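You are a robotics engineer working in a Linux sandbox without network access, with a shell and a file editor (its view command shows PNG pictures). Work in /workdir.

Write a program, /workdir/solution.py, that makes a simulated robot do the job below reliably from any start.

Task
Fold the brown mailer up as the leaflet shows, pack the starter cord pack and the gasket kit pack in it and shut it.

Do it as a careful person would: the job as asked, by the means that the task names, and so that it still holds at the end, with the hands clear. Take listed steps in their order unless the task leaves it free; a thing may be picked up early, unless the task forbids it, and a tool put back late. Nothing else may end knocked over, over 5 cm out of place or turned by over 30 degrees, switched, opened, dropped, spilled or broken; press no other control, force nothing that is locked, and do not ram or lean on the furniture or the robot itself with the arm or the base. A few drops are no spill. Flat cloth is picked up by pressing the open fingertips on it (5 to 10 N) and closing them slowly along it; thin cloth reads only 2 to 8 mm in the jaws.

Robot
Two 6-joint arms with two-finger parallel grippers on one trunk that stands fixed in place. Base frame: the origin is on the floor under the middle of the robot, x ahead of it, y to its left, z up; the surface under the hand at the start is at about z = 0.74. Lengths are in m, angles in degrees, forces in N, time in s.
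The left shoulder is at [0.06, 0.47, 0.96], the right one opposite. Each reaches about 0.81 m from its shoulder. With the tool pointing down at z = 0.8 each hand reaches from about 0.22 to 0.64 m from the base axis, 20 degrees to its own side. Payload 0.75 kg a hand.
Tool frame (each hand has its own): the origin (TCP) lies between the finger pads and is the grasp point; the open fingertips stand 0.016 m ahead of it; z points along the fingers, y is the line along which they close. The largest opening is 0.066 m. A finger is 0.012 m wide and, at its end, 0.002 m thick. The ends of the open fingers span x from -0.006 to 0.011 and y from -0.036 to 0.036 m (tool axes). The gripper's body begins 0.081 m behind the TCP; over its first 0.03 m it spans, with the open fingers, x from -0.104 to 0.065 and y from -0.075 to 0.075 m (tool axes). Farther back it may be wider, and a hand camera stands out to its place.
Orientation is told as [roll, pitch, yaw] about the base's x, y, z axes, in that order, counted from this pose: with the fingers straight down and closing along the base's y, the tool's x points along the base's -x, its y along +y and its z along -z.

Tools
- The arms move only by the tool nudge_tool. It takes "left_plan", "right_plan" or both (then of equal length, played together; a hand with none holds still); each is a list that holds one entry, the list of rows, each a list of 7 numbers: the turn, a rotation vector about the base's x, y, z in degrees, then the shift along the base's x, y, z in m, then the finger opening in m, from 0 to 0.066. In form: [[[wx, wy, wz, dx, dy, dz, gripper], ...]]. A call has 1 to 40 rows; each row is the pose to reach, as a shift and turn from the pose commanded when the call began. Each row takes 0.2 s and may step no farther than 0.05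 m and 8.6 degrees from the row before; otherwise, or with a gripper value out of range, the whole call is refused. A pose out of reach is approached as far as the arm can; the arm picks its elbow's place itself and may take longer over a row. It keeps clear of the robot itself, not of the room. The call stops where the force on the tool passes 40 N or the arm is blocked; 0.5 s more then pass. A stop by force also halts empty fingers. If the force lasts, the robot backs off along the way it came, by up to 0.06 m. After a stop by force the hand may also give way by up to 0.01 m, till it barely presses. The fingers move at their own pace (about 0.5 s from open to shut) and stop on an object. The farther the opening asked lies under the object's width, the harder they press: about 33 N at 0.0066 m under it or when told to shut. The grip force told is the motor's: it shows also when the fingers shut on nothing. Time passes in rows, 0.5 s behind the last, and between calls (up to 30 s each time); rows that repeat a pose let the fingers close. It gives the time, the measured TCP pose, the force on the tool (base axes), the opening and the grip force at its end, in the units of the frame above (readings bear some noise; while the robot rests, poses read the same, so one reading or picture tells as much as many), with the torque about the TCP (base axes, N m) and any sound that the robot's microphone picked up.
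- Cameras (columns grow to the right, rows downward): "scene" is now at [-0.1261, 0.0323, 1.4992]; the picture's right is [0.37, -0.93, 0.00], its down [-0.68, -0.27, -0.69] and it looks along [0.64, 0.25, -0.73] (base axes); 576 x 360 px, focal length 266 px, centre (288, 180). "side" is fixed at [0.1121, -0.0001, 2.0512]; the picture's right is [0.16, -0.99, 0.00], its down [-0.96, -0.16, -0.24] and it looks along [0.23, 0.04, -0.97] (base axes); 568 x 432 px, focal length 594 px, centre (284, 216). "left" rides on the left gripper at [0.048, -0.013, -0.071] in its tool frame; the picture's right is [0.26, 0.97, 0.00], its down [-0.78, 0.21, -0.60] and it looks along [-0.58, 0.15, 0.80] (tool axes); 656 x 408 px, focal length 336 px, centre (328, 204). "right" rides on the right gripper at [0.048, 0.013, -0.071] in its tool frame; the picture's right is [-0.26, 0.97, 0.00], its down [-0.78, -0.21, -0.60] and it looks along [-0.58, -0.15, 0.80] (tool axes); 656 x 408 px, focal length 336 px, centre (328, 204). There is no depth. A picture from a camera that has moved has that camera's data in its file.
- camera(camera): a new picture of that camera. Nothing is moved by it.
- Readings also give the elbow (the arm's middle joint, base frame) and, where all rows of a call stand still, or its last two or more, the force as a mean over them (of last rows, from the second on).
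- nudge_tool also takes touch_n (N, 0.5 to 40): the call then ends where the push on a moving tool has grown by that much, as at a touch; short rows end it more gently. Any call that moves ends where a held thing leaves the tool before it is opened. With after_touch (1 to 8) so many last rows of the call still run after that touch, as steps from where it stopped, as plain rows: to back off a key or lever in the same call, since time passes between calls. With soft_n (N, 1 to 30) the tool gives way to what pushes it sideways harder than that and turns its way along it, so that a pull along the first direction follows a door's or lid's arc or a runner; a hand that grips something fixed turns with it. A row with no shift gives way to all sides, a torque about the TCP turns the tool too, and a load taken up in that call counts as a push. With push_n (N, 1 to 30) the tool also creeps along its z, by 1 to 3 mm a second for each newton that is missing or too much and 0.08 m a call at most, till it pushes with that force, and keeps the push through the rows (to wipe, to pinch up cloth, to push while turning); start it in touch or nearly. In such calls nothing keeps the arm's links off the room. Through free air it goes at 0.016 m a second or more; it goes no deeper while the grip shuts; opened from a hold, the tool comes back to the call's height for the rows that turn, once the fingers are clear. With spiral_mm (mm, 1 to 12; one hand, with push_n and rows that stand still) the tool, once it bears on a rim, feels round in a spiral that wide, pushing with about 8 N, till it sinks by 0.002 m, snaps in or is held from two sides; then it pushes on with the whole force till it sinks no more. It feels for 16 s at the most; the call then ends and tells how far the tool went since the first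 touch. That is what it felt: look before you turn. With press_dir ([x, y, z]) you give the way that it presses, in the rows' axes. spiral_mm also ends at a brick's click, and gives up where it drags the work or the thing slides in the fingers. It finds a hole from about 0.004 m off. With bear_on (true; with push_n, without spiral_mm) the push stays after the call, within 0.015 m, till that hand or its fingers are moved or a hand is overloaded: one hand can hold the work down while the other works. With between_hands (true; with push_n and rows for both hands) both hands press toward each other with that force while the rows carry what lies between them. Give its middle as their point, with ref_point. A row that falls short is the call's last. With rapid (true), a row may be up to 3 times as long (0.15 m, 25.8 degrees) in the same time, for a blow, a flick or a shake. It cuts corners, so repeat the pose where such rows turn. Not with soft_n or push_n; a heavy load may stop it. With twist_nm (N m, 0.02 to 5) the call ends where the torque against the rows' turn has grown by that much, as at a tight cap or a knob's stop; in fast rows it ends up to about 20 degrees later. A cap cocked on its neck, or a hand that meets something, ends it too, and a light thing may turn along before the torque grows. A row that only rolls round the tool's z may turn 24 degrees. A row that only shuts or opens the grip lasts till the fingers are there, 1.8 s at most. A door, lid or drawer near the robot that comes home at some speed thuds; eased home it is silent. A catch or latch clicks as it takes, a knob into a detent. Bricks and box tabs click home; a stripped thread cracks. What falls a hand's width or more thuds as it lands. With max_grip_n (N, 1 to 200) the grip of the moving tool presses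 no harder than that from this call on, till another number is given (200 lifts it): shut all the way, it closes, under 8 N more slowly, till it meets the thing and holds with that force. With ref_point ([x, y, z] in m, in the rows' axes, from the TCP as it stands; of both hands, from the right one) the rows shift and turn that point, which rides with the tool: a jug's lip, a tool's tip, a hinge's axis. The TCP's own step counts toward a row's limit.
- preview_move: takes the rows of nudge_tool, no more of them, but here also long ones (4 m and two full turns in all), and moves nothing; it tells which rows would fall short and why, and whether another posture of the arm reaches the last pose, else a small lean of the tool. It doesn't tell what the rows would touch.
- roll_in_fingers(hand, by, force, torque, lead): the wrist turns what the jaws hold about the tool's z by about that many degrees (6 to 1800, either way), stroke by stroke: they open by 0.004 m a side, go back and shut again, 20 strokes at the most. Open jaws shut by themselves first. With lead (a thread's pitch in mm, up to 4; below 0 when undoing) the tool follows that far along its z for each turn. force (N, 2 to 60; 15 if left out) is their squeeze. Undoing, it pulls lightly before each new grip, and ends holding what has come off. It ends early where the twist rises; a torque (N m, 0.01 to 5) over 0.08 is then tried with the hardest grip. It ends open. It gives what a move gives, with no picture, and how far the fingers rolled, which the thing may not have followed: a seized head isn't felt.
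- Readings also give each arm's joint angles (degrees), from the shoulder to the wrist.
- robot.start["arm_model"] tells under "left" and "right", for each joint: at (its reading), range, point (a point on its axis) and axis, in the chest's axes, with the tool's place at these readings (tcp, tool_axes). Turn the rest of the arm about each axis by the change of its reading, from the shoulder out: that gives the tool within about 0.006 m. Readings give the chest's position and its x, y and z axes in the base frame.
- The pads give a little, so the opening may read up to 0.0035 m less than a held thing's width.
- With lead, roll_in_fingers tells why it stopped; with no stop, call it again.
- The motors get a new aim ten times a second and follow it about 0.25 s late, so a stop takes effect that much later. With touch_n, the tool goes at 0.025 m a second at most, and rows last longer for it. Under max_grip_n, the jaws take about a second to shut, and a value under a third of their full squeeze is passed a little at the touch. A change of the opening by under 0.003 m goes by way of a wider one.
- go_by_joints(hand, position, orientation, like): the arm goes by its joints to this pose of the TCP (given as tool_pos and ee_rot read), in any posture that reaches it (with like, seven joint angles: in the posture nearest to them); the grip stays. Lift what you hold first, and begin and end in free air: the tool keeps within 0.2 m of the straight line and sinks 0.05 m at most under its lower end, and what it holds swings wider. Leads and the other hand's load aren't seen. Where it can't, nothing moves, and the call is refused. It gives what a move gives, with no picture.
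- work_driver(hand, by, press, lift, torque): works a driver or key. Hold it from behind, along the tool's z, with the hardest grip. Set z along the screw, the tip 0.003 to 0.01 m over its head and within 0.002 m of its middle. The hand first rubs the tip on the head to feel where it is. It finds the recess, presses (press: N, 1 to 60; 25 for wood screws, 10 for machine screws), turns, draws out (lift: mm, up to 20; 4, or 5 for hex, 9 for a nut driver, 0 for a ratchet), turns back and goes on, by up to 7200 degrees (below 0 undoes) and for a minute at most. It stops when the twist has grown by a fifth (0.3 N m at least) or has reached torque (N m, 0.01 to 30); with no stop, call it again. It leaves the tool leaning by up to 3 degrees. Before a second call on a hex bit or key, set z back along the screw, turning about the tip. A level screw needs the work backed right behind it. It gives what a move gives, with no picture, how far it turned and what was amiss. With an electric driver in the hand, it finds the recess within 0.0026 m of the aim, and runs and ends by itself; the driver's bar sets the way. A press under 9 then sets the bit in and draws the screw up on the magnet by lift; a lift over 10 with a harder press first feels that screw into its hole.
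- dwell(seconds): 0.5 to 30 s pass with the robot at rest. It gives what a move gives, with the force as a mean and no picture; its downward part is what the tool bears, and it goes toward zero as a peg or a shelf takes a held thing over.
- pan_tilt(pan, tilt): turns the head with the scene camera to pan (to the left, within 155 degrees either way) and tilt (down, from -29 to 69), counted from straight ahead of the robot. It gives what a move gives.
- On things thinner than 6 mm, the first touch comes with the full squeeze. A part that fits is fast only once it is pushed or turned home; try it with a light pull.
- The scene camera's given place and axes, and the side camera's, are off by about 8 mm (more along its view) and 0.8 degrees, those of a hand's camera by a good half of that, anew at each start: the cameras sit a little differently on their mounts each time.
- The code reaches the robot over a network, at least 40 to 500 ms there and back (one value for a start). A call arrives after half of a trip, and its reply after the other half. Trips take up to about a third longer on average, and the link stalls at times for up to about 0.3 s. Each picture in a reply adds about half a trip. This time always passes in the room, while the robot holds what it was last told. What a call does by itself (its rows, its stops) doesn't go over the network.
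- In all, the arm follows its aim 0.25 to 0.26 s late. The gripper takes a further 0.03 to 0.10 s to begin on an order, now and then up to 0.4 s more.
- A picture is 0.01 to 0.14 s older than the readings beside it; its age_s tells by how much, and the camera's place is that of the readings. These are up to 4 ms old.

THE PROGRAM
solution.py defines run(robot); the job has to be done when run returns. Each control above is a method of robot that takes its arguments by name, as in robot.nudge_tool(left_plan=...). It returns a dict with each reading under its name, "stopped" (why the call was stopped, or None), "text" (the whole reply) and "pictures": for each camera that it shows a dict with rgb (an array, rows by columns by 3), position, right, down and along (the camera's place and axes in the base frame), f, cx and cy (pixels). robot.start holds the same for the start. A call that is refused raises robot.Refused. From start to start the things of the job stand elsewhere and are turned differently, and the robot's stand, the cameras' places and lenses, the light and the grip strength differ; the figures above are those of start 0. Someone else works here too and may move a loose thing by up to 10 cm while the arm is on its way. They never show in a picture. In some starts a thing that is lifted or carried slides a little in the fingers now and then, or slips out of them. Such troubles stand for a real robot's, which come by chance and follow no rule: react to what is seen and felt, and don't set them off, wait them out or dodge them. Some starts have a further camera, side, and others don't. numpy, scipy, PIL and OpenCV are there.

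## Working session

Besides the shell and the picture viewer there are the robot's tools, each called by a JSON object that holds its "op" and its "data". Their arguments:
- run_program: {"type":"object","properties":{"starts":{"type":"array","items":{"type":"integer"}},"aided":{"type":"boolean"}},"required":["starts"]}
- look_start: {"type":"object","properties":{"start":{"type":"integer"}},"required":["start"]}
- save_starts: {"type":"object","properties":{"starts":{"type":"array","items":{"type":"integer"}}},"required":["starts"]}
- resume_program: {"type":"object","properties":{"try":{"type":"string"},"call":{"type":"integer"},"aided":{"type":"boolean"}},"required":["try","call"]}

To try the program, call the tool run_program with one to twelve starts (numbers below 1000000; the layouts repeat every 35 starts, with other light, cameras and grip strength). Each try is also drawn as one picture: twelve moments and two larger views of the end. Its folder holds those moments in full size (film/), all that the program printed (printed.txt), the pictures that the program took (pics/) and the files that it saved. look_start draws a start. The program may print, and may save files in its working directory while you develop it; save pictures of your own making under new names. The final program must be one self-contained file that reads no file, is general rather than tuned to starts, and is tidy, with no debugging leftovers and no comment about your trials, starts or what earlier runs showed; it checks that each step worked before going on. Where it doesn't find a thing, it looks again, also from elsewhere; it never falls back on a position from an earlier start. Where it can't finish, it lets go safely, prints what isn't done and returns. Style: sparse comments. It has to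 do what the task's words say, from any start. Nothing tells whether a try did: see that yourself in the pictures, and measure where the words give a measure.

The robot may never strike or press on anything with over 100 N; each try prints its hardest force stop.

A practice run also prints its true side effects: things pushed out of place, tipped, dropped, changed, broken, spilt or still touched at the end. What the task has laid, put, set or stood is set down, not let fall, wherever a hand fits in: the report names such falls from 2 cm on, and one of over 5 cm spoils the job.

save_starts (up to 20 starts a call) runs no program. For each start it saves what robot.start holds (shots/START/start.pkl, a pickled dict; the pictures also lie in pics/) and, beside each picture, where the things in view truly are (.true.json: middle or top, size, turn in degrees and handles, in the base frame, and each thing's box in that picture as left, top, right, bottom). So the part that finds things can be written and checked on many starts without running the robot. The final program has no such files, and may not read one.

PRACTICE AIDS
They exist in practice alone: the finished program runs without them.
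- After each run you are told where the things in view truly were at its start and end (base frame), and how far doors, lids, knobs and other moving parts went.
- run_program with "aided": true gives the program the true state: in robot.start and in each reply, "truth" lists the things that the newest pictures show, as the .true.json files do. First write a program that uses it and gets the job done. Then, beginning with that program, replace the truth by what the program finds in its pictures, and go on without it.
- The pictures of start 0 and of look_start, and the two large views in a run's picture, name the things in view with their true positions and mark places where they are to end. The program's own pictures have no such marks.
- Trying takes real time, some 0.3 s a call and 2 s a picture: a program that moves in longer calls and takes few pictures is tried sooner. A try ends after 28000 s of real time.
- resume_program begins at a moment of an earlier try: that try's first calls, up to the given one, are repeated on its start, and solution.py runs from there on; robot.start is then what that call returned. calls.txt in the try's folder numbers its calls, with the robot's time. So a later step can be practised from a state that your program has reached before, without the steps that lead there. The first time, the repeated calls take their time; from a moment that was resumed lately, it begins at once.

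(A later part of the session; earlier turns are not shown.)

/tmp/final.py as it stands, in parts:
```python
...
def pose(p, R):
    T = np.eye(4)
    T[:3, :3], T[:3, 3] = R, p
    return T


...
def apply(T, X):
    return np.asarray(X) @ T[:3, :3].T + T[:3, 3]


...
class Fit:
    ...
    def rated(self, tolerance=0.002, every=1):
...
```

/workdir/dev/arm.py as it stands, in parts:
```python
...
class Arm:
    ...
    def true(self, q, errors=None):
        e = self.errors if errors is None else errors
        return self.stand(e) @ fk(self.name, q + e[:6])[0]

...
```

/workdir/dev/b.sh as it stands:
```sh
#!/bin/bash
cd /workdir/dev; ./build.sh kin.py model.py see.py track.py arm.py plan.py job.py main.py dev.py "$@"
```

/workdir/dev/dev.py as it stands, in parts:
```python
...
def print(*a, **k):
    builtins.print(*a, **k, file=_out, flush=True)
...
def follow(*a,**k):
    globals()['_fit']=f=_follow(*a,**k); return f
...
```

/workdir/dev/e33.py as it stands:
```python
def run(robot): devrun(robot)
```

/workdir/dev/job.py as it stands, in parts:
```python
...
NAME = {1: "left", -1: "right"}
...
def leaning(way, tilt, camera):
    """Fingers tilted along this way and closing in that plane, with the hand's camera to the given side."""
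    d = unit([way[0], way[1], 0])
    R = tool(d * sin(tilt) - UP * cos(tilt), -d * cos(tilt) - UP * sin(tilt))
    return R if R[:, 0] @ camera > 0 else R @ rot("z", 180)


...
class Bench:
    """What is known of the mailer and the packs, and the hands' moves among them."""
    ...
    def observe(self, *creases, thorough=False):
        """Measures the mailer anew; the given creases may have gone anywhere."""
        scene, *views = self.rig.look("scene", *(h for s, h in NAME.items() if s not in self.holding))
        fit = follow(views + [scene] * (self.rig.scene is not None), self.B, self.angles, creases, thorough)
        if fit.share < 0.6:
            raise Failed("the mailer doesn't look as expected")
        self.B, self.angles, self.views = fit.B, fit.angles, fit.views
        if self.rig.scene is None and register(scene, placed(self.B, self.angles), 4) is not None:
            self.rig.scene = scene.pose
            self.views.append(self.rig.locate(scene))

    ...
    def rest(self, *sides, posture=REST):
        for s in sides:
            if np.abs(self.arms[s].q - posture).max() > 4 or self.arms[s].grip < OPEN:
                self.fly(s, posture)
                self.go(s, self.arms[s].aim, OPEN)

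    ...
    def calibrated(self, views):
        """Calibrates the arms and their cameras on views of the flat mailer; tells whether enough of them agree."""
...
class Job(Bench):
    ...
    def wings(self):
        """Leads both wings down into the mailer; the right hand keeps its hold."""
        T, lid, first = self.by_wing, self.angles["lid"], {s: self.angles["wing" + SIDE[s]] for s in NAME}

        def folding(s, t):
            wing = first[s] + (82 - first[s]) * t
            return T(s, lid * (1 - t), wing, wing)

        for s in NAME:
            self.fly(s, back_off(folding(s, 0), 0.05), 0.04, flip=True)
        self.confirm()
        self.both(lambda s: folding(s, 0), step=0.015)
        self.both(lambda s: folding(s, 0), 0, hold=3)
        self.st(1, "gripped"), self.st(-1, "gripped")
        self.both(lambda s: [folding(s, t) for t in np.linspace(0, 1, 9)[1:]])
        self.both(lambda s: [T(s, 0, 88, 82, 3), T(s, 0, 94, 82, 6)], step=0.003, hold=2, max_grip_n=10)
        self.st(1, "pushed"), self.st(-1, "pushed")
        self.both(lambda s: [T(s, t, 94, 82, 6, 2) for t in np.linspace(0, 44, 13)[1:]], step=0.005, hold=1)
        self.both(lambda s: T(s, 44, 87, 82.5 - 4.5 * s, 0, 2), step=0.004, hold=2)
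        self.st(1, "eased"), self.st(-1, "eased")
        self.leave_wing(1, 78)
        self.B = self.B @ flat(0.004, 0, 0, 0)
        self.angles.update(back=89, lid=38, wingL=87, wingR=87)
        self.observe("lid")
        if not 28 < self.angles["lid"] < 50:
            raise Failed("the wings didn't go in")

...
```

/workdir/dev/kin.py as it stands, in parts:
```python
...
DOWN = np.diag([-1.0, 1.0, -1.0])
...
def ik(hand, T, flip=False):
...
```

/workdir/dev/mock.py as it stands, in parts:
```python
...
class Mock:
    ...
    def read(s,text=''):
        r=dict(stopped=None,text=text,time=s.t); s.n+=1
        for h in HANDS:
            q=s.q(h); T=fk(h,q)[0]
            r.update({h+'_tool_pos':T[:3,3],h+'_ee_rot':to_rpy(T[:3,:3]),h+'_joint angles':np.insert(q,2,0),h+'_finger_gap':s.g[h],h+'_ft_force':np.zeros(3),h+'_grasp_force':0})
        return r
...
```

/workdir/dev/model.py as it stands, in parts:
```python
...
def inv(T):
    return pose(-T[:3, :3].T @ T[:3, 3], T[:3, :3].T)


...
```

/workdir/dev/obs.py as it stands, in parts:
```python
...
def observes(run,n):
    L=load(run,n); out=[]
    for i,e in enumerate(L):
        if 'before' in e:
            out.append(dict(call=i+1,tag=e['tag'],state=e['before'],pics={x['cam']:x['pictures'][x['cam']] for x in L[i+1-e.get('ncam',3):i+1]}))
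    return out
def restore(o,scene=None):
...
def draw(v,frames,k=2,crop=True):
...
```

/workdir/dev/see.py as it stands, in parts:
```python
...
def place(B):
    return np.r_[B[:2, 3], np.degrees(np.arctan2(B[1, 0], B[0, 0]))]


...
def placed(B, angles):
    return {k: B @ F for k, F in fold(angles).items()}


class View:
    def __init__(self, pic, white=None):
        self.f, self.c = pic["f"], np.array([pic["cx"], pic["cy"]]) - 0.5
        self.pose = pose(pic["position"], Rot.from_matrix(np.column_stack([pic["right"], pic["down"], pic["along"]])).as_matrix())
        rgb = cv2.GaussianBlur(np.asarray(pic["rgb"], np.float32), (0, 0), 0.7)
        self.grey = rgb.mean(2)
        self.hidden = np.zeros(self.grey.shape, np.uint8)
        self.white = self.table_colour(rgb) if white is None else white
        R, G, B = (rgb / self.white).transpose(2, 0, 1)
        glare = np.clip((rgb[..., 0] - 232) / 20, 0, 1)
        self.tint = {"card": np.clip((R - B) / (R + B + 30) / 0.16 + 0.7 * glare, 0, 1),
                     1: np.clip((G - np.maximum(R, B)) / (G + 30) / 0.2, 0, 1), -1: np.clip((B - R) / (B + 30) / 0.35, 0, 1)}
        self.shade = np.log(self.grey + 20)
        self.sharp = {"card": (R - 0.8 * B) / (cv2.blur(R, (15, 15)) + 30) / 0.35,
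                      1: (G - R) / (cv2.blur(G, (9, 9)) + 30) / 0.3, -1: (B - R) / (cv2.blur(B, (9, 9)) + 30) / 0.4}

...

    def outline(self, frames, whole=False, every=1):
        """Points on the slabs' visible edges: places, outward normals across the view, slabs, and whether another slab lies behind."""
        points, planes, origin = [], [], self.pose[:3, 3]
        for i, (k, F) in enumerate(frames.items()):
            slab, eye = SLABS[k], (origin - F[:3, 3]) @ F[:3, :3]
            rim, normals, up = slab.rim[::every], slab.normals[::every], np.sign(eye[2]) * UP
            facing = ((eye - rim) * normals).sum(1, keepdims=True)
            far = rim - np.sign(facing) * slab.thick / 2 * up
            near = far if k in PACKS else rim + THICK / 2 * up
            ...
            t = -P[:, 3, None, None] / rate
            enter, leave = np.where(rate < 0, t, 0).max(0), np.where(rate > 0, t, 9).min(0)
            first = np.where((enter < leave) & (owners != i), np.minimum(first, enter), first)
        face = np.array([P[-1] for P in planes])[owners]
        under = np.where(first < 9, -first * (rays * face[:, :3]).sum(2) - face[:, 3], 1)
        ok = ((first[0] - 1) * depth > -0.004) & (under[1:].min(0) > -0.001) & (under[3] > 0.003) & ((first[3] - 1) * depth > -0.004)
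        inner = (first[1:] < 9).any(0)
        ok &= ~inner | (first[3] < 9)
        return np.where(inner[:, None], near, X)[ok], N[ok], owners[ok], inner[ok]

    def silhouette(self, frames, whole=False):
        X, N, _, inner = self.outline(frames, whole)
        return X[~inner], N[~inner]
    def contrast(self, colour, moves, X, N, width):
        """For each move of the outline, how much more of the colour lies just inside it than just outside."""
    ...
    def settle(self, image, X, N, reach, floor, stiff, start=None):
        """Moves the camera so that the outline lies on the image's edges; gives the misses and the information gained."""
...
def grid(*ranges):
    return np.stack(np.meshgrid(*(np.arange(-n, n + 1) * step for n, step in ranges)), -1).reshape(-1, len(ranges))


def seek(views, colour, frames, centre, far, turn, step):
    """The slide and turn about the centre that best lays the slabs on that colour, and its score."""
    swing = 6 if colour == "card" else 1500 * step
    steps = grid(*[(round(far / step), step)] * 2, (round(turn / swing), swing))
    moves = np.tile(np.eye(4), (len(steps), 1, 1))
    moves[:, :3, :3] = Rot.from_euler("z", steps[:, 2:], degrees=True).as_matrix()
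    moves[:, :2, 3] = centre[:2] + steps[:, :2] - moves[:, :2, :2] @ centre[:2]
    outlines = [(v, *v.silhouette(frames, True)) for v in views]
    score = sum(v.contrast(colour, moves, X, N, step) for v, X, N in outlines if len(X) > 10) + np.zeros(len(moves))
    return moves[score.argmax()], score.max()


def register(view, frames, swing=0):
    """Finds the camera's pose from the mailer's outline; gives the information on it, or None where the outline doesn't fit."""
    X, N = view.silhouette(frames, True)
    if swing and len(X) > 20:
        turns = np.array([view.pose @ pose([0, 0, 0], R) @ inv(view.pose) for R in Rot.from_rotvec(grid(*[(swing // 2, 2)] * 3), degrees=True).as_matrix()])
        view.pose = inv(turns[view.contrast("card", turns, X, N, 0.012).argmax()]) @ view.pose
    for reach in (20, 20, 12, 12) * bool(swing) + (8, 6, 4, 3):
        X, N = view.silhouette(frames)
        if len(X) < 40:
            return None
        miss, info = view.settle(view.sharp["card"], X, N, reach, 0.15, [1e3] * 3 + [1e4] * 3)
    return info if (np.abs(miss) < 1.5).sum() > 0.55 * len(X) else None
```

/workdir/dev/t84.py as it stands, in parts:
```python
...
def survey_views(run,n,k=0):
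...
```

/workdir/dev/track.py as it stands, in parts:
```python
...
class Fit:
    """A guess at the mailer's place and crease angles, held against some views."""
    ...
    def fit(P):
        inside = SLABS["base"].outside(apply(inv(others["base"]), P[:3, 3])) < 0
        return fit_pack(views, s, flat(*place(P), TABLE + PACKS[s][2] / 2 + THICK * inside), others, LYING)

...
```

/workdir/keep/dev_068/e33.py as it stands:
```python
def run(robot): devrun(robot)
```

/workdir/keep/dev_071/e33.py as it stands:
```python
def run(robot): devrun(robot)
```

```bash
cd /workdir/runs; python3 - <<'E'
import glob,re,collections,numpy as np
D=collections.defaultdict(list)
for f in glob.glob('07[12]_*/out.txt')+glob.glob('068_*/out.txt'):
    step=''
    for l in open(f):
        m=re.match(r'== #\d+ (\d+)',l)
        if m: step=int(m[1])
        m=re.match(r'#\d+ OBS (\S+) \(.*?\) (\d\.\d+)',l)
        if m: D[step,m[1]].append(float(m[2]))
for k in sorted(D): v=np.sort(D[k]); print(k,len(v),v[:4],np.median(v))
E
grep -h "ERR" 072*/out.txt | grep -v "   pack" | cut -c1-140
```

```text
(1, 'search:find_packs') 63 [0.59 0.75 0.78 0.8 ] 0.94
(2, 'confirm:drag') 32 [0.61 0.78 0.78 0.8 ] 0.845
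(2, 'confirm:hold') 29 [0.76 0.79 0.83 0.84] 0.88
(2, 'confirm:wall') 8 [0.86 0.86 0.87 0.87] 0.875
(2, 'pick:park') 47 [0.74 0.81 0.84 0.87] 0.94
(2, 'review:until') 115 [0.71 0.72 0.72 0.82] 0.94
(2, 'wall:<lambda>') 20 [0.85 0.85 0.86 0.86] 0.885
(2, 'wall:action') 38 [0.71 0.75 0.76 0.79] 0.865
(3, 'confirm:hold') 30 [0.65 0.81 0.85 0.86] 0.915
(3, 'confirm:slide') 3 [0.92 0.92 0.93] 0.92
(3, 'review:until') 39 [0.77 0.79 0.82 0.83] 0.9
(3, 'wall:<lambda>') 19 [0.84 0.85 0.86 0.86] 0.91
(3, 'wall:action') 40 [0.74 0.81 0.83 0.85] 0.91
(4, 'confirm:hold') 54 [0.73 0.77 0.78 0.79] 0.85
(4, 'confirm:slide') 27 [0.75 0.76 0.78 0.83] 0.89
(4, 'hold_inside:ear') 54 [0.75 0.77 0.78 0.78] 0.86
(4, 'review:until') 135 [0.74 0.76 0.76 0.77] 0.86
(5, 'review:until') 54 [0.78 0.78 0.79 0.81] 0.86
(6, 'confirm:hold') 1 [0.81] 0.81
(6, 'confirm:slide') 1 [0.86] 0.86
(6, 'hold_inside:side') 1 [0.83] 0.83
(6, 'review:side') 54 [0.8  0.81 0.83 0.83] 0.86
(6, 'review:until') 40 [0.77 0.78 0.8  0.8 ] 0.83
(6, 'side:<lambda>') 33 [0.72 0.73 0.74 0.77] 0.82
(7, 'confirm:hold') 29 [0.71 0.71 0.72 0.72] 0.8
(7, 'confirm:slide') 3 [0.76 0.79 0.86] 0.79
(7, 'hold_inside:side') 29 [0.75 0.76 0.76 0.76] 0.84
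(7, 'review:side') 54 [0.7  0.73 0.73 0.74] 0.83
(7, 'review:until') 36 [0.7  0.72 0.73 0.74] 0.78
(7, 'side:<lambda>') 28 [0.7  0.76 0.76 0.76] 0.805
(8, 'pack:<lambda>') 26 [0.72 0.72 0.73 0.73] 0.785
(8, 'pick:pack') 26 [0.73 0.74 0.76 0.76] 0.8
(8, 'review:until') 26 [0.74 0.75 0.75 0.77] 0.805
(8, 'search:ready') 31 [0.74 0.74 0.75 0.77] 0.81
(9, 'confirm:slide') 1 [0.77] 0.77
(9, 'pack:<lambda>') 25 [0.73 0.73 0.74 0.76] 0.8
(9, 'pick:pack') 30 [0.75 0.75 0.76 0.76] 0.82
(9, 'review:until') 28 [0.74 0.74 0.75 0.76] 0.81
(9, 'search:pick') 1 [0.82] 0.82
(9, 'search:ready') 27 [0.73 0.75 0.76 0.76] 0.81
(10, 'confirm:crease_tuck') 25 [0.74 0.74 0.74 0.74] 0.81
(10, 'review:until') 29 [0.69 0.69 0.71 0.73] 0.78
(11, 'confirm:shut') 30 [0.65 0.71 0.71 0.72] 0.785
(11, 'confirm:wings') 28 [0.66 0.67 0.69 0.72] 0.775
(11, 'review:until') 33 [0.72 0.75 0.76 0.76] 0.82
(11, 'wings:shut') 28 [0.55 0.58 0.58 0.62] 0.735
#313 OBS review:until (391,1,-0) 0.83 back=85 outerR  ERR:bearL=87
#321 OBS side:<lambda> (392,-1,-0) 0.72 outerL=-0 topL=2 innerL=14 outerR  ERR:bearL=87
#614 OBS review:until (395,-0,-1) 0.84 lid=22 wingL=79 wingR=85  ERR:wingR=78
#624 OBS confirm:wings (397,-1,1) 0.66   ERR(1.3,-0.8,1.8) ERR:wingR=78
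#645 OBS confirm:shut (395,1,2) 0.72   ERR(1.6,2.1,0.8)
#664 OBS review:until (394,-2,2) 0.82 lid=91 wingL=80 wingR=89 wingR  ERR:wingL=89
#315 OBS review:until (390,-1,-0) 0.82 back=87  ERR:bearL=86
#323 OBS side:<lambda> (391,-2,-1) 0.73 outerL=-1 topL=2 innerL=14 bearL  ERR:bearL=86
#341 OBS review:side (391,-5,-1) 0.81 outerL=45 topL=34 innerL=22  ERR(0.0,-3.5,-0.1)
#387 OBS review:side (391,5,0) 0.76 outerR=47 topR=-1 innerR=9  ERR:outerR=42
#396 OBS review:side (391,7,0) 0.70 outerR=44 topR=30 innerR=17 wingL  ERR(-0.1,2.9,0.2)
#412 OBS review:until (393,9,-1) 0.72 outerR=86 topR=79 innerR=99 wingL  ERR(0.7,3.6,0.3)
#424 OBS pick:pack (393,6,-0) 0.73   ERR(1.3,3.2,0.6)
#537 OBS review:until (392,5,-1) 0.81 lid=95 wingL=89 wingR=80 outerL outerR  ERR:wingR=89
#316 OBS review:until (389,4,0) 0.86 back=85  ERR:bearL=87
#324 OBS side:<lambda> (390,3,-1) 0.80 outerL=-1 topL=3 innerL=15 bearL  ERR:bearL=87
#413 OBS review:until (393,10,-2) 0.79 outerR=87 topR=80 innerR=99  ERR(1.1,3.8,-0.4)
#425 OBS pick:pack (393,8,-2) 0.80   ERR(1.0,2.8,-0.3)
#119 OBS wall:action (335,29,35) 0.88   ERR(-2.2,-1.3,0.2)
#511 OBS review:until (396,2,-1) 0.81 lid=89 wingL=80 wingR=89 outerR wingR  ERR:wingL=89
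#495 OBS review:side (390,3,1) 0.76 outerR=43 topR=3 innerR=16  ERR(1.4,2.6,-0.9)
#504 OBS review:side (390,5,1) 0.74 outerR=46 topR=26 innerR=20  ERR(1.5,4.6,-1.0)
#520 OBS review:until (387,12,-0) 0.74 outerR=87 topR=80 innerR=99  ERR(0.3,4.2,-0.9)
#533 OBS pick:pack (387,11,0) 0.80   ERR(0.7,3.7,-0.6)
#620 OBS confirm:wings (396,-2,-1) 0.67   ERR(0.7,2.8,0.5)
#641 OBS confirm:shut (403,-0,-1) 0.72   ERR(1.1,2.5,0.4)
#660 OBS review:until (404,-2,-2) 0.75 lid=92 wingL=80 wingR=80 outerL wingL  ERR:wingR=89 ERR:wingL=89
#318 OBS review:until (390,2,0) 0.84 back=85  ERR:bearL=85
#335 OBS review:side (391,0,-0) 0.84 outerL=42 topL=4 innerL=17  ERR:bearL=89
#532 OBS confirm:shut (396,7,1) 0.84   ERR(2.2,2.0,1.1)
#542 OBS review:until (394,6,-3) 0.83 lid=93 wingL=85 wingR=80  ERR:wingR=89
#528 OBS review:until (390,8,-2) 0.83 lid=94 wingL=90 wingR=80 outerR  ERR:wingR=89
```

```bash
cd /workdir/dev; cat > t86.py <<'E'
from obs import *
import sys
run,n,*calls=map(int,sys.argv[1:])
rows=[]
for o in observes(run,n):
    if o['call'] in calls:
        j,V,T=restore(o); f=follow(V,j.B,j.angles,T['doubt']); ims=[]
        print(o['call'],f.share,[(v.camera,round(Fit([v],f.B,f.angles).rated().share,2)) for v in f.views])
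        for v in f.views:
            im=draw(v,placed(f.B,f.angles),k=5 if v.camera=='scene' else 2); k=min(520/im.shape[1],400/im.shape[0]); im=cv2.resize(im,None,fx=k,fy=k,interpolation=cv2.INTER_AREA)
            ims.append(np.pad(im,((0,400-im.shape[0]),(0,520-im.shape[1]),(0,0))))
        rows.append(np.hstack(ims+[ims[0]*0]*(3-len(ims))))
cv2.imwrite('/tmp/a.png',np.vstack(rows))
E
OMP_NUM_THREADS=1 python3 t86.py 72 3506 515 624
```

```text
515 0.5787055156208916 [('scene', np.float64(0.46)), ('left', np.float64(0.68)), ('right', np.float64(0.36))]
624 0.6611048743062452 [('scene', np.float64(0.54)), ('left', np.float64(0.72)), ('right', np.float64(0.53))]
```

View /tmp/a.png

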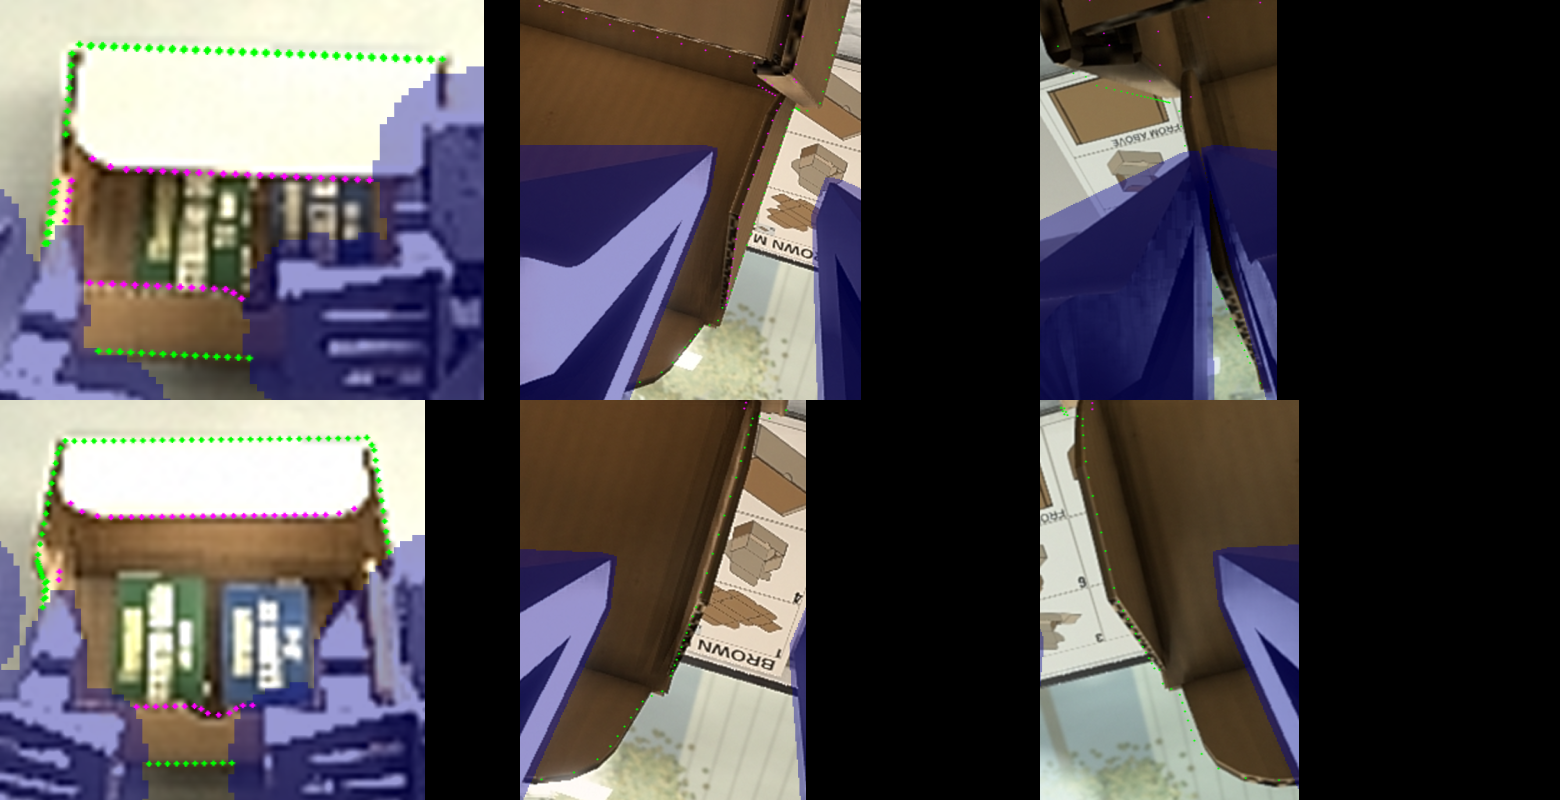

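```bash
cd /workdir/dev; cp see.py see_v3.py; python3 - <<'E'
s=open('see.py').read()
def rep(a,b):
    global s
    assert s.count(a)==1,(a,s.count(a)); s=s.replace(a,b)
rep('''    def outline(self, frames, whole=False, every=1):''','''    def outline(self, frames, whole=False, every=1, face_only=False):''')
rep('''        return np.where(inner[:, None], near, X)[ok], N[ok], owners[ok], inner[ok]

    def silhouette(self, frames, whole=False):
        X, N, _, inner = self.outline(frames, whole)''','''        return np.where(inner[:, None] | face_only, near, X)[ok], N[ok], owners[ok], inner[ok]

    def silhouette(self, frames, **options):
        X, N, _, inner = self.outline(frames, **options)''')
rep('''*v.silhouette(frames, True))''','''*v.silhouette(frames, whole=True))''')
i=s.index('def register')
s=s[:i]+'''def register(view, frames, swing=0):
    """Finds the camera's pose from the flat mailer's outline; gives the information on it, or None where the outline doesn't fit."""
    X, N = view.silhouette(frames, whole=True)
    if swing and len(X) > 20:
        turns = np.array([view.pose @ pose([0, 0, 0], R) @ inv(view.pose) for R in Rot.from_rotvec(grid(*[(swing // 2, 2)] * 3), degrees=True).as_matrix()])
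        view.pose = inv(turns[view.contrast("card", turns, X, N, 0.012).argmax()]) @ view.pose
    start, fits = view.pose, [(0.55, start_pose(view), None)]
    # in glare the card loses its colour, but its face outshines the table
    for image, floor, glare in ((view.sharp["card"], 0.15, False), (view.shade, FLOOR, True)):
        view.pose = start
        for reach in (20, 20, 12, 12) * bool(swing) + (8, 6, 4, 3):
            X, N = view.silhouette(frames, face_only=glare)
            if len(X) < 40:
                break
            miss, info = view.settle(image, X, N, reach, floor, [1e3] * 3 + [1e4] * 3)
        else:
            fits.append(((np.abs(miss) < 1.5).mean() * len(miss) / len(X) + BONUS[glare] if len(miss) else 0, view.pose, info))
    view.shares=[f[0] for f in fits[1:]]
    _, view.pose, info = max(fits, key=lambda fit: fit[0])
    return info
FLOOR=0.025; BONUS=[0,0]
def start_pose(v): return v.pose
'''
open('see.py','w').write(s)
E
cat > t87.py <<'E'
from t84 import *
import sys,copy,lib
np.set_printoptions(precision=1,suppress=True,linewidth=200)
G=register.__globals__
def st(j,s,t): j.msg=t
Bench.st=st
for a in sys.argv[1:]:
    run,n,k=map(int,a.split(':')); out=[]; ref=None
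    for name,b in (('col',[0,-9]),('lum',[-9,0]),('both',[0,0])):
        G['BONUS'][:]=b
        j,V,T=survey_views(run,n,k)
        for x in j.arms.values(): x.errors=np.zeros(12)
        V=V[1:]; ok=j.calibrated(V)
        P=[]
        for s in (1,-1):
            for p,R in (((.39,.1*s,.76),DOWN),((.35,.15*s,.78),leaning([0,-s],45,[1,0,0]))):
                q=ik(NAME[s],pose(p,R)); P.append(apply(inv(j.B),j.arms[s].true(q)[:3,3])*1000)
        P=np.array(P); ref=P if ref is None else ref
        print(a,name,ok,j.msg,'d',(P-ref).ravel(),np.round(np.median([v.shares for v in V if len(v.shares)==2],0)*100) if name=='both' else '',flush=True)
E
(OMP_NUM_THREADS=1 python3 t87.py 72:3511:0 72:3517:0 72:3515:0 72:3506:0 72:3508:0 > /tmp/o1 2>&1 &  OMP_NUM_THREADS=1 python3 t87.py 72:3510:0 72:3512:0 72:3516:0 72:3520:0 72:3530:0 72:3533:0 >/tmp/o2 2>&1; wait; cat /tmp/o1 /tmp/o2)
```

```text
72:3511:0 col False calibrated 8/18 [2.7] d [0. 0. 0. 0. 0. 0. 0. 0. 0. 0. 0. 0.] 
72:3511:0 lum True calibrated 18/18 [1.8 2.2 3.4] d [ 0.8  0.1  1.4  0.2 -0.1  0.8  0.7  0.5  1.   0.9  0.3  0.7] 
72:3511:0 both True calibrated 18/18 [1.8 2.2 3.4] d [ 0.8  0.1  1.4  0.2 -0.1  0.8  0.7  0.5  1.   0.9  0.3  0.7] [53. 96.]
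72:3517:0 col False calibrated 5/18 [3.6] d [0. 0. 0. 0. 0. 0. 0. 0. 0. 0. 0. 0.] 
72:3517:0 lum True calibrated 17/18 [1.5 1.9 2.3] d [ 2.4 -1.1  2.6  1.2 -0.1  1.3  0.8 -0.1  1.3  2.3  0.3  1.8] 
72:3517:0 both True calibrated 17/18 [1.5 1.9 2.3] d [ 2.4 -1.1  2.6  1.2 -0.1  1.3  0.8 -0.1  1.3  2.3  0.3  1.8] [44. 94.]
72:3515:0 col False calibrated 8/17 [2.6] d [0. 0. 0. 0. 0. 0. 0. 0. 0. 0. 0. 0.] 
72:3515:0 lum True calibrated 17/17 [1.6 1.9 2.7] d [-0.2 -0.6  0.6 -0.2 -0.6  0.5  1.1  1.2  0.7  1.8  1.3  1. ] 
72:3515:0 both True calibrated 17/17 [1.6 1.9 2.7] d [-0.2 -0.6  0.6 -0.2 -0.6  0.5  1.1  1.2  0.7  1.8  1.3  1. ] [54. 97.]
72:3506:0 col True calibrated 18/18 [1.8 2.7 4.4] d [0. 0. 0. 0. 0. 0. 0. 0. 0. 0. 0. 0.] 
72:3506:0 lum True calibrated 18/18 [1.5 2.3 3. ] d [ 0.  -0.9  0.7  0.3 -0.8  0.7  0.4  0.6  0.9  0.3  0.5  0.8] 
72:3506:0 both True calibrated 18/18 [1.9 2.4 3.5] d [ 0.  -0.6  0.5  0.3 -0.6  0.6  0.3  0.6  0.8  0.3  0.4  0.7] [97. 99.]
72:3508:0 col True calibrated 18/18 [1.9 2.3 3.7] d [0. 0. 0. 0. 0. 0. 0. 0. 0. 0. 0. 0.] 
72:3508:0 lum True calibrated 18/18 [1.6 1.9 2.4] d [-0.2 -0.2  1.1 -0.  -0.1  1.   0.3  0.2  0.6  0.4 -0.   0.5] 
72:3508:0 both True calibrated 18/18 [1.8 2.  4.3] d [-0.1 -0.   0.4  0.  -0.   0.4  0.3  0.2  0.6  0.4 -0.   0.5] [96. 99.]
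72:3510:0 col True calibrated 18/18 [2.2 2.8 3.5] d [0. 0. 0. 0. 0. 0. 0. 0. 0. 0. 0. 0.] 
72:3510:0 lum True calibrated 18/18 [1.3 1.4 3.3] d [ 0.2 -0.8  1.3 -0.1 -0.6  1.   0.   0.7  0.9 -0.1  0.7  0.9] 
72:3510:0 both True calibrated 18/18 [2.  2.9 5. ] d [ 0.4 -0.6  1.  -0.  -0.6  0.8 -0.   0.6  0.7 -0.   0.5  0.7] [98. 99.]
72:3512:0 col True calibrated 17/17 [2.6 2.9 4.1] d [0. 0. 0. 0. 0. 0. 0. 0. 0. 0. 0. 0.] 
72:3512:0 lum True calibrated 17/17 [1.9 2.3 3.6] d [-0.3 -0.6  1.1 -0.2 -0.5  1.   0.1  0.1  1.   0.1 -0.1  1. ] 
72:3512:0 both True calibrated 17/17 [2.4 2.9 4.5] d [ 0.1 -0.2  0.1  0.1 -0.2  0.1  0.2  0.1  0.9  0.2 -0.1  0.8] [93. 96.]
72:3516:0 col True calibrated 18/18 [2.3 2.4 3.4] d [0. 0. 0. 0. 0. 0. 0. 0. 0. 0. 0. 0.] 
72:3516:0 lum True calibrated 18/18 [1.8 2.7 7.9] d [-0.1 -0.9  1.   0.1 -0.7  0.8  0.4  0.5  0.7  0.3  0.5  0.7] 
72:3516:0 both True calibrated 18/18 [2.  2.7 3.6] d [-0.1 -0.8  0.7  0.1 -0.7  0.7  0.4  0.5  0.7  0.4  0.4  0.6] [96. 97.]
72:3520:0 col True calibrated 17/17 [1.9 2.3 4.1] d [0. 0. 0. 0. 0. 0. 0. 0. 0. 0. 0. 0.] 
72:3520:0 lum True calibrated 17/17 [1.8 2.4 2.8] d [ 0.3 -0.4  0.6  0.1 -0.5  0.5  0.2  1.   1.6  0.4  1.   1.7] 
72:3520:0 both True calibrated 17/17 [2.2 2.6 4.2] d [ 0.3 -0.4  0.4  0.1 -0.5  0.4 -0.2  0.6  1.  -0.3  0.6  1.1] [97. 99.]
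72:3530:0 col True calibrated 18/18 [1.8 2.3 3.3] d [0. 0. 0. 0. 0. 0. 0. 0. 0. 0. 0. 0.] 
72:3530:0 lum True calibrated 18/18 [1.8 2.  2.3] d [ 0.2 -0.6  0.6  0.3 -0.5  0.6  0.4  0.8  1.2 -0.   0.7  0.8] 
72:3530:0 both True calibrated 18/18 [1.9 2.4 3.3] d [ 0.  -0.2  0.1  0.2 -0.2  0.3  0.4  0.5  0.8 -0.   0.6  0.5] [98. 99.]
72:3533:0 col True calibrated 18/18 [1.9 2.3 4.9] d [0. 0. 0. 0. 0. 0. 0. 0. 0. 0. 0. 0.] 
72:3533:0 lum True calibrated 18/18 [1.7 1.9 3.3] d [-0.  -0.7  0.6  0.2 -0.6  0.6  0.2  0.7  1.   0.1  0.7  1. ] 
72:3533:0 both True calibrated 18/18 [2.1 2.9 4. ] d [-0.1 -0.2  0.3 -0.1 -0.2  0.3  0.1  0.5  0.7  0.1  0.5  0.7] [98. 99.]
```

```bash
cd /workdir/dev; python3 - <<'E'
s=open('see.py').read()
i=s.index('    start, fits = view.pose')
s=s[:i]+'''    start, fits = view.pose, [(0.6, view.pose, None)]
    # in glare the card loses its colour, but its face outshines the table
    for image, floor, glare in ((view.sharp["card"], 0.15, False), (view.shade, 0.025, True)):
        view.pose = start
        for reach in (20, 20, 12, 12) * bool(swing) + (8, 6, 4, 3):
            X, N = view.silhouette(frames, face_only=glare)
            if len(X) < 40:
                break
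            miss, info = view.settle(image, X, N, reach, floor, [1e3] * 3 + [1e4] * 3)
        else:
            fits.append(((np.abs(miss) < 1.5).sum() / len(X) - 0.12 * glare, view.pose, info))
    _, view.pose, info = max(fits, key=lambda fit: fit[0])
    return info
'''
open('see.py','w').write(s)
E
cat > t88.py <<'E'
from obs import *
import sys
np.set_printoptions(precision=2,suppress=True,linewidth=200)
K=[float(x) for x in sys.argv[1].split(',')]
for a in sys.argv[2:]:
    run,n=map(int,a.split(':')); R={k:[] for k in K}
    for o in observes(run,n)[2:]:
        j,V,T=restore(o)
        for k in K:
            for v in V: v.shade=np.log(v.grey+20)+k*np.maximum(v.grey-185,0)/70
            f=follow(V,j.B,j.angles,T['doubt'],bool(T['thorough'])); e=place(inv(T['Bc'])@f.B)*[1e3,1e3,1]
            ea=max([abs(T['A'][h]-f.angles[h]) for h in T['doubt'] if h in T['A'] and T['fresh'][h]>o['call']-4 and h[:4]!='wing']+[0])
            R[k].append((f.share,np.hypot(*e[:2]),abs(e[2]),ea))
    for k in K:
        r=np.array(R[k]); print(a,k,'share',np.sort(r[:,0])[:4],np.median(r[:,0]).round(2),'mean',r[:,1:].mean(0),'max',r[:,1:].max(0),flush=True)
E
(OMP_NUM_THREADS=1 python3 t88.py 0,0.4,0.8 72:3515 72:3530 > /tmp/o1 2>&1 &  OMP_NUM_THREADS=1 python3 t88.py 0,0.4,0.8 72:3506 72:3508 >/tmp/o2 2>&1; wait; cat /tmp/o1 /tmp/o2)
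```

```text
72:3515 0.0 share [0.67 0.7  0.71 0.72] 0.77 mean [1.85 0.41 0.43] max [4.82 1.15 2.68]
72:3515 0.4 share [0.68 0.71 0.73 0.74] 0.8 mean [1.84 0.4  0.48] max [4.8  1.14 3.47]
72:3515 0.8 share [0.68 0.7  0.73 0.74] 0.81 mean [1.83 0.4  0.49] max [4.57 1.14 3.79]
72:3530 0.0 share [0.74 0.75 0.78 0.78] 0.85 mean [0.86 0.27 0.45] max [1.84 0.75 4.75]
72:3530 0.4 share [0.74 0.75 0.78 0.78] 0.85 mean [0.86 0.27 0.45] max [1.84 0.76 4.75]
72:3530 0.8 share [0.74 0.75 0.78 0.78] 0.85 mean [0.86 0.27 0.45] max [1.84 0.76 4.75]
72:3506 0.0 share [0.55 0.58 0.58 0.61] 0.82 mean [0.9  0.34 0.4 ] max [2.68 1.77 7.09]
72:3506 0.4 share [0.62 0.62 0.63 0.66] 0.83 mean [0.89 0.34 0.39] max [2.66 1.47 6.15]
72:3506 0.8 share [0.65 0.67 0.69 0.69] 0.83 mean [0.88 0.34 0.43] max [2.66 1.44 6.87]
72:3508 0.0 share [0.7  0.71 0.71 0.72] 0.79 mean [1.16 0.45 0.63] max [3.66 1.2  6.86]
72:3508 0.4 share [0.7  0.72 0.73 0.73] 0.79 mean [1.16 0.46 0.64] max [3.66 1.2  6.84]
72:3508 0.8 share [0.7  0.72 0.73 0.73] 0.79 mean [1.17 0.46 0.65] max [3.66 1.2  6.77]
```

```bash
cd /workdir/dev; python3 - <<'E'
s=open('see.py').read()
def rep(a,b):
    global s
    assert s.count(a)==1,(a,s.count(a)); s=s.replace(a,b)
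rep('''self.shade = np.log(self.grey + 20)''','''self.shade = np.log(self.grey + 20) + np.maximum(self.grey - 185, 0) / 120''')
open('see.py','w').write(s)
s=open('job.py').read()
rep('fit.share < 0.6:','fit.share < 0.53:')
rep('''wingL=87, wingR=87)
        self.observe("lid")''','''wingL=87, wingR=87)
        self.rest(1)
        self.observe("lid")''')
open('job.py','w').write(s)
s=open('t87.py').read()
s=s.replace("(('col',[0,-9]),('lum',[-9,0]),('both',[0,0]))","(('x',0),)").replace("        G['BONUS'][:]=b\n","").replace(",'d',(P-ref).ravel()","")
open('t87.py','w').write(s)
E
OMP_NUM_THREADS=1 python3 t87.py 72:3511:0 72:3511:1 72:3517:0 72:3517:2 72:3515:0 72:3515:1 72:3506:0 72:3520:0; cd ../runs; for d in 07[12]_*; do echo -n "$d: "; awk '/^== /{if($3==6||$3==7||$3==8){printf "%s | ", s; s=""}} /squeezed/{s=s "s"} /pushed.*click/{s=s "P"; next} /click dwell/{s=s "D"} / down .* inner/{s=s "d"} /lifted/{s=s "l"}' $d/out.txt; echo; done
```

```text
72:3511:0 x True calibrated 16/18 [1.7 2.1] 
72:3511:1 x True calibrated 16/18 [1.9 2.2] 
72:3517:0 x True calibrated 18/18 [1.6 2.  3.4] 
72:3517:2 x True calibrated 18/18 [1.5 1.7 2.2] 
72:3515:0 x True calibrated 17/17 [1.5 2.  2.9] 
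72:3515:1 x True calibrated 17/17 [1.8 2.2 2.9] 
72:3506:0 x True calibrated 18/18 [1.8 2.7 4.4] 
72:3520:0 x True calibrated 17/17 [1.7 2.3 2.9] 
071_start3516: 
071_start3518: ll | lllldsP | ldsP | 
071_start3521: ll | ldsP | ldsP | 
071_start3522: ll | ldss | ldssss | 
071_start3523: ll | ldsP | ldsP | 
071_start3528: ll | ldsP | lldsP | 
071_start3535: ll | ldsP | ldsP | 
071_start3536: ll | ldsDP | ldsP | 
071_start3537: ll | lldsP | ldsP | 
071_start3539: ll | ldsP | ldsP | 
072_start3506: ll | ldsDP | ldsss | 
072_start3508: ll | ldsP | ldsP | 
072_start3510: ll | ldsP | ldsP | 
072_start3511: 
072_start3512: ll | ldsP | ldsP | 
072_start3515: ll | ldsP | ldsDP | 
072_start3516: ll | ldssss | ldsP | 
072_start3517: 
072_start3520: lll | ldsDP | ldsDP | 
072_start3530: ll | ldsP | ldsDP | 
072_start3533: ll | ldsP | ldsP | 
```

```bash
cd /workdir/runs; for d in 071_start3522 072_start3506 072_start3516; do echo $d; sed -n '/5 square/,/8 pack/p' $d/out.txt | grep -E "==|review:until|down|squeezed|pushed . tip \(-?[0-9]+,-?[0-9][0-9],|click|STOP" | cut -c1-150; done
```

```text
071_start3522
== #309 5 square the walls t=683
#320 OBS review:until (391,-2,0) 0.87 front=87 
#331 OBS review:until (390,-2,0) 0.88 back=85 
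== #331 6 roll the left side t=724
#361 down l tip (-4,98,19) push (1,-4,-9) F26 g26 box(3,-2,-1) fearL=89 innerL=78 topL=88 
#362 squeezed l tip (-9,95,19) push (-1,0,1) F11 g8 box(1,-1,1) innerL=110 topL=70 
#368 pushed l tip (-8,95,8) push (-0,-1,-2) F9 g9 box(1,-1,1) innerL=101 topL=80 
#369 squeezed l tip (-8,95,8) push (-1,0,1) F12 g8 box(1,0,1)  clickclick
#376 OBS review:until (391,-3,1) 0.81 outerL=90 topL=80 innerL=99 
== #376 7 roll the right side t=842
#419 down r tip (-4,-98,22) push (2,5,-12) F35 g27 box(3,2,0) innerR=75 topR=89 
#420 squeezed r tip (-9,-94,22) push (-1,-0,1) F11 g8 box(-0,-0,-2) innerR=111 topR=69 
#426 pushed r tip (-8,-95,13) push (1,2,-4) F10 g9 box(1,-0,-2) innerR=102 topR=78 
#427 squeezed r tip (-9,-94,13) push (-1,0,0) F10 g8 box(-0,-0,-2)  
#430 squeezed r tip (-10,-94,22) push (0,0,-0) F12 g8 box(1,-0,-2)  
#436 pushed r tip (-7,-94,14) push (0,2,-5) F14 g9 box(1,-0,-2)  
#437 squeezed r tip (-8,-94,14) push (-1,0,0) F13 g8 box(-0,-0,-2)  clickclick
#444 OBS review:until (390,4,-0) 0.77 outerR=88 topR=80 innerR=99 
== #444 8 pack the starter cord t=1009
072_start3506
== #291 5 square the walls t=631
#302 OBS review:until (391,1,-0) 0.83 front=86 outerR 
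#313 OBS review:until (391,1,-0) 0.83 back=85 outerR  ERR:bearL=87
== #313 6 roll the left side t=669
#343 down l tip (-5,97,19) push (0,-3,-7) F28 g27 box(0,-2,-0) innerL=78 topL=86 
#344 squeezed l tip (-8,94,19) push (-2,0,1) F11 g8 box(-1,-1,1) innerL=109 topL=71 
#348 click dwell
#348 pushed l tip (-8,94,10) push (1,-2,-5) F14 g9 box(-1,-1,1) innerL=100 topL=80 clickclick
#355 OBS review:until (391,-1,0) 0.82 outerL=89 topL=79 innerL=99 outerR 
== #355 7 roll the right side t=776
#398 down r tip (-4,-98,23) push (2,5,-13) F40 g27 box(2,2,-0) innerR=77 topR=88 
#399 squeezed r tip (-9,-94,23) push (-1,0,0) F10 g8 box(-0,-0,-1) innerR=111 topR=69 
#405 pushed r tip (-6,-94,16) push (0,2,-6) F14 g9 box(-0,-0,-1) fearR=90 innerR=103 topR=77 
#406 squeezed r tip (-8,-95,16) push (-1,0,-0) F12 g8 box(-1,-0,-1)  
#412 pushed r tip (-7,-95,8) push (0,2,-6) F11 g9 box(-1,-0,-1) innerR=101 topR=79 
#413 squeezed r tip (-8,-95,8) push (-1,0,0) F12 g9 box(-2,-1,-2)  clickclick
#420 OBS review:until (388,2,-2) 0.78 outerR=89 topR=80 innerR=99 outerR 
== #420 8 pack the starter cord t=933
072_start3516
== #296 5 square the walls t=657
#307 OBS review:until (391,2,0) 0.83 front=87 
#318 OBS review:until (390,2,0) 0.84 back=85  ERR:bearL=85
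== #318 6 roll the left side t=695
#348 down l tip (-6,96,18) push (1,-3,-7) F30 g26 box(-0,-2,-0) innerL=74 topL=90 
#349 squeezed l tip (-10,94,18) push (0,-0,0) F10 g9 box(-1,-1,1) innerL=111 topL=69 
#355 pushed l tip (-7,94,10) push (-0,-1,-5) F16 g9 box(-1,-1,1) innerL=103 topL=78 
#356 squeezed l tip (-8,94,10) push (-1,0,0) F10 g8 box(-2,-1,1)  
#359 squeezed l tip (-10,94,22) push (1,-1,-1) F12 g8 box(-1,-1,1) innerL=104 topL=76 
#365 pushed l tip (-6,93,16) push (0,-2,-6) F15 g9 box(-1,-2,1) innerL=102 topL=79 
#366 squeezed l tip (-8,94,16) push (-1,0,0) F11 g9 box(-2,-1,2)  clickclick
#373 OBS review:until (390,-1,1) 0.82 outerL=89 topL=79 innerL=100 
== #373 7 roll the right side t=841
#416 STOP stopped in row 17 (right hand): the held thing left the tool; the commanded pose is now the measured one
#418 down r tip (-7,-95,18) push (0,0,-0) F1 g32 box(-1,-0,-0) innerR=63 topR=89 
#419 squeezed r tip (-8,-94,22) push (0,2,-4) F14 g8 box(-1,-0,-0) innerR=107 topR=74 
#421 pushed r tip (-7,-94,14) push (2,3,-9) F13 g9 box(-1,-0,-0) innerR=100 topR=81 clickclick
#428 OBS review:until (388,6,1) 0.80 outerR=89 topR=80 innerR=99 
== #428 8 pack the starter cord t=964
```

```bash
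cd /workdir/runs; grep -h " held [0-9]" 07[12]*/out.txt | awk '{printf "%s/%s/%s ", $3,$4,$5}'; echo; grep -l THUD 0[67]*/out.txt; cd ../dev; ./b.sh e33.py; OMP_NUM_THREADS=1 python3 mock.py -20 > /tmp/mock.log 2>&1; tail -2 /tmp/mock/out.txt; tail -5 /tmp/mock.log
```

```text
0.96/0.0033/0.5 0.96/0.0045/1.7 0.95/0.0021/0.2 0.96/0.0029/1.3 0.97/0.0016/0.1 0.99/0.0020/1.2 0.97/0.0026/0.2 0.98/0.0016/1.5 0.95/0.0044/1.5 0.96/0.0032/1.4 0.97/0.0027/0.7 0.98/0.0031/0.7 0.98/0.0030/0.2 0.99/0.0024/1.0 0.96/0.0042/0.6 0.98/0.0030/1.0 0.96/0.0030/1.0 0.97/0.0036/1.3 0.98/0.0019/0.6 0.98/0.0039/1.2 0.98/0.0075/1.2 0.97/0.0031/1.5 0.97/0.0045/1.2 0.98/0.0027/1.0 0.94/0.0038/0.6 0.95/0.0040/0.4 0.94/0.0015/0.7 0.86/0.0048/3.8 0.98/0.0017/0.3 0.98/0.0028/0.8 0.98/0.0031/0.5 0.97/0.0069/1.9 0.97/0.0027/0.2 0.96/0.0035/1.5 0.97/0.0024/1.1 0.98/0.0031/1.1 
#614 OBS review:until (380,2,-0) 0.81 lid=92 wingL=89 wingR=90 outerR 
DONE 950.8999999999999
mock 615 calls 951 s sim, 122 s real
```

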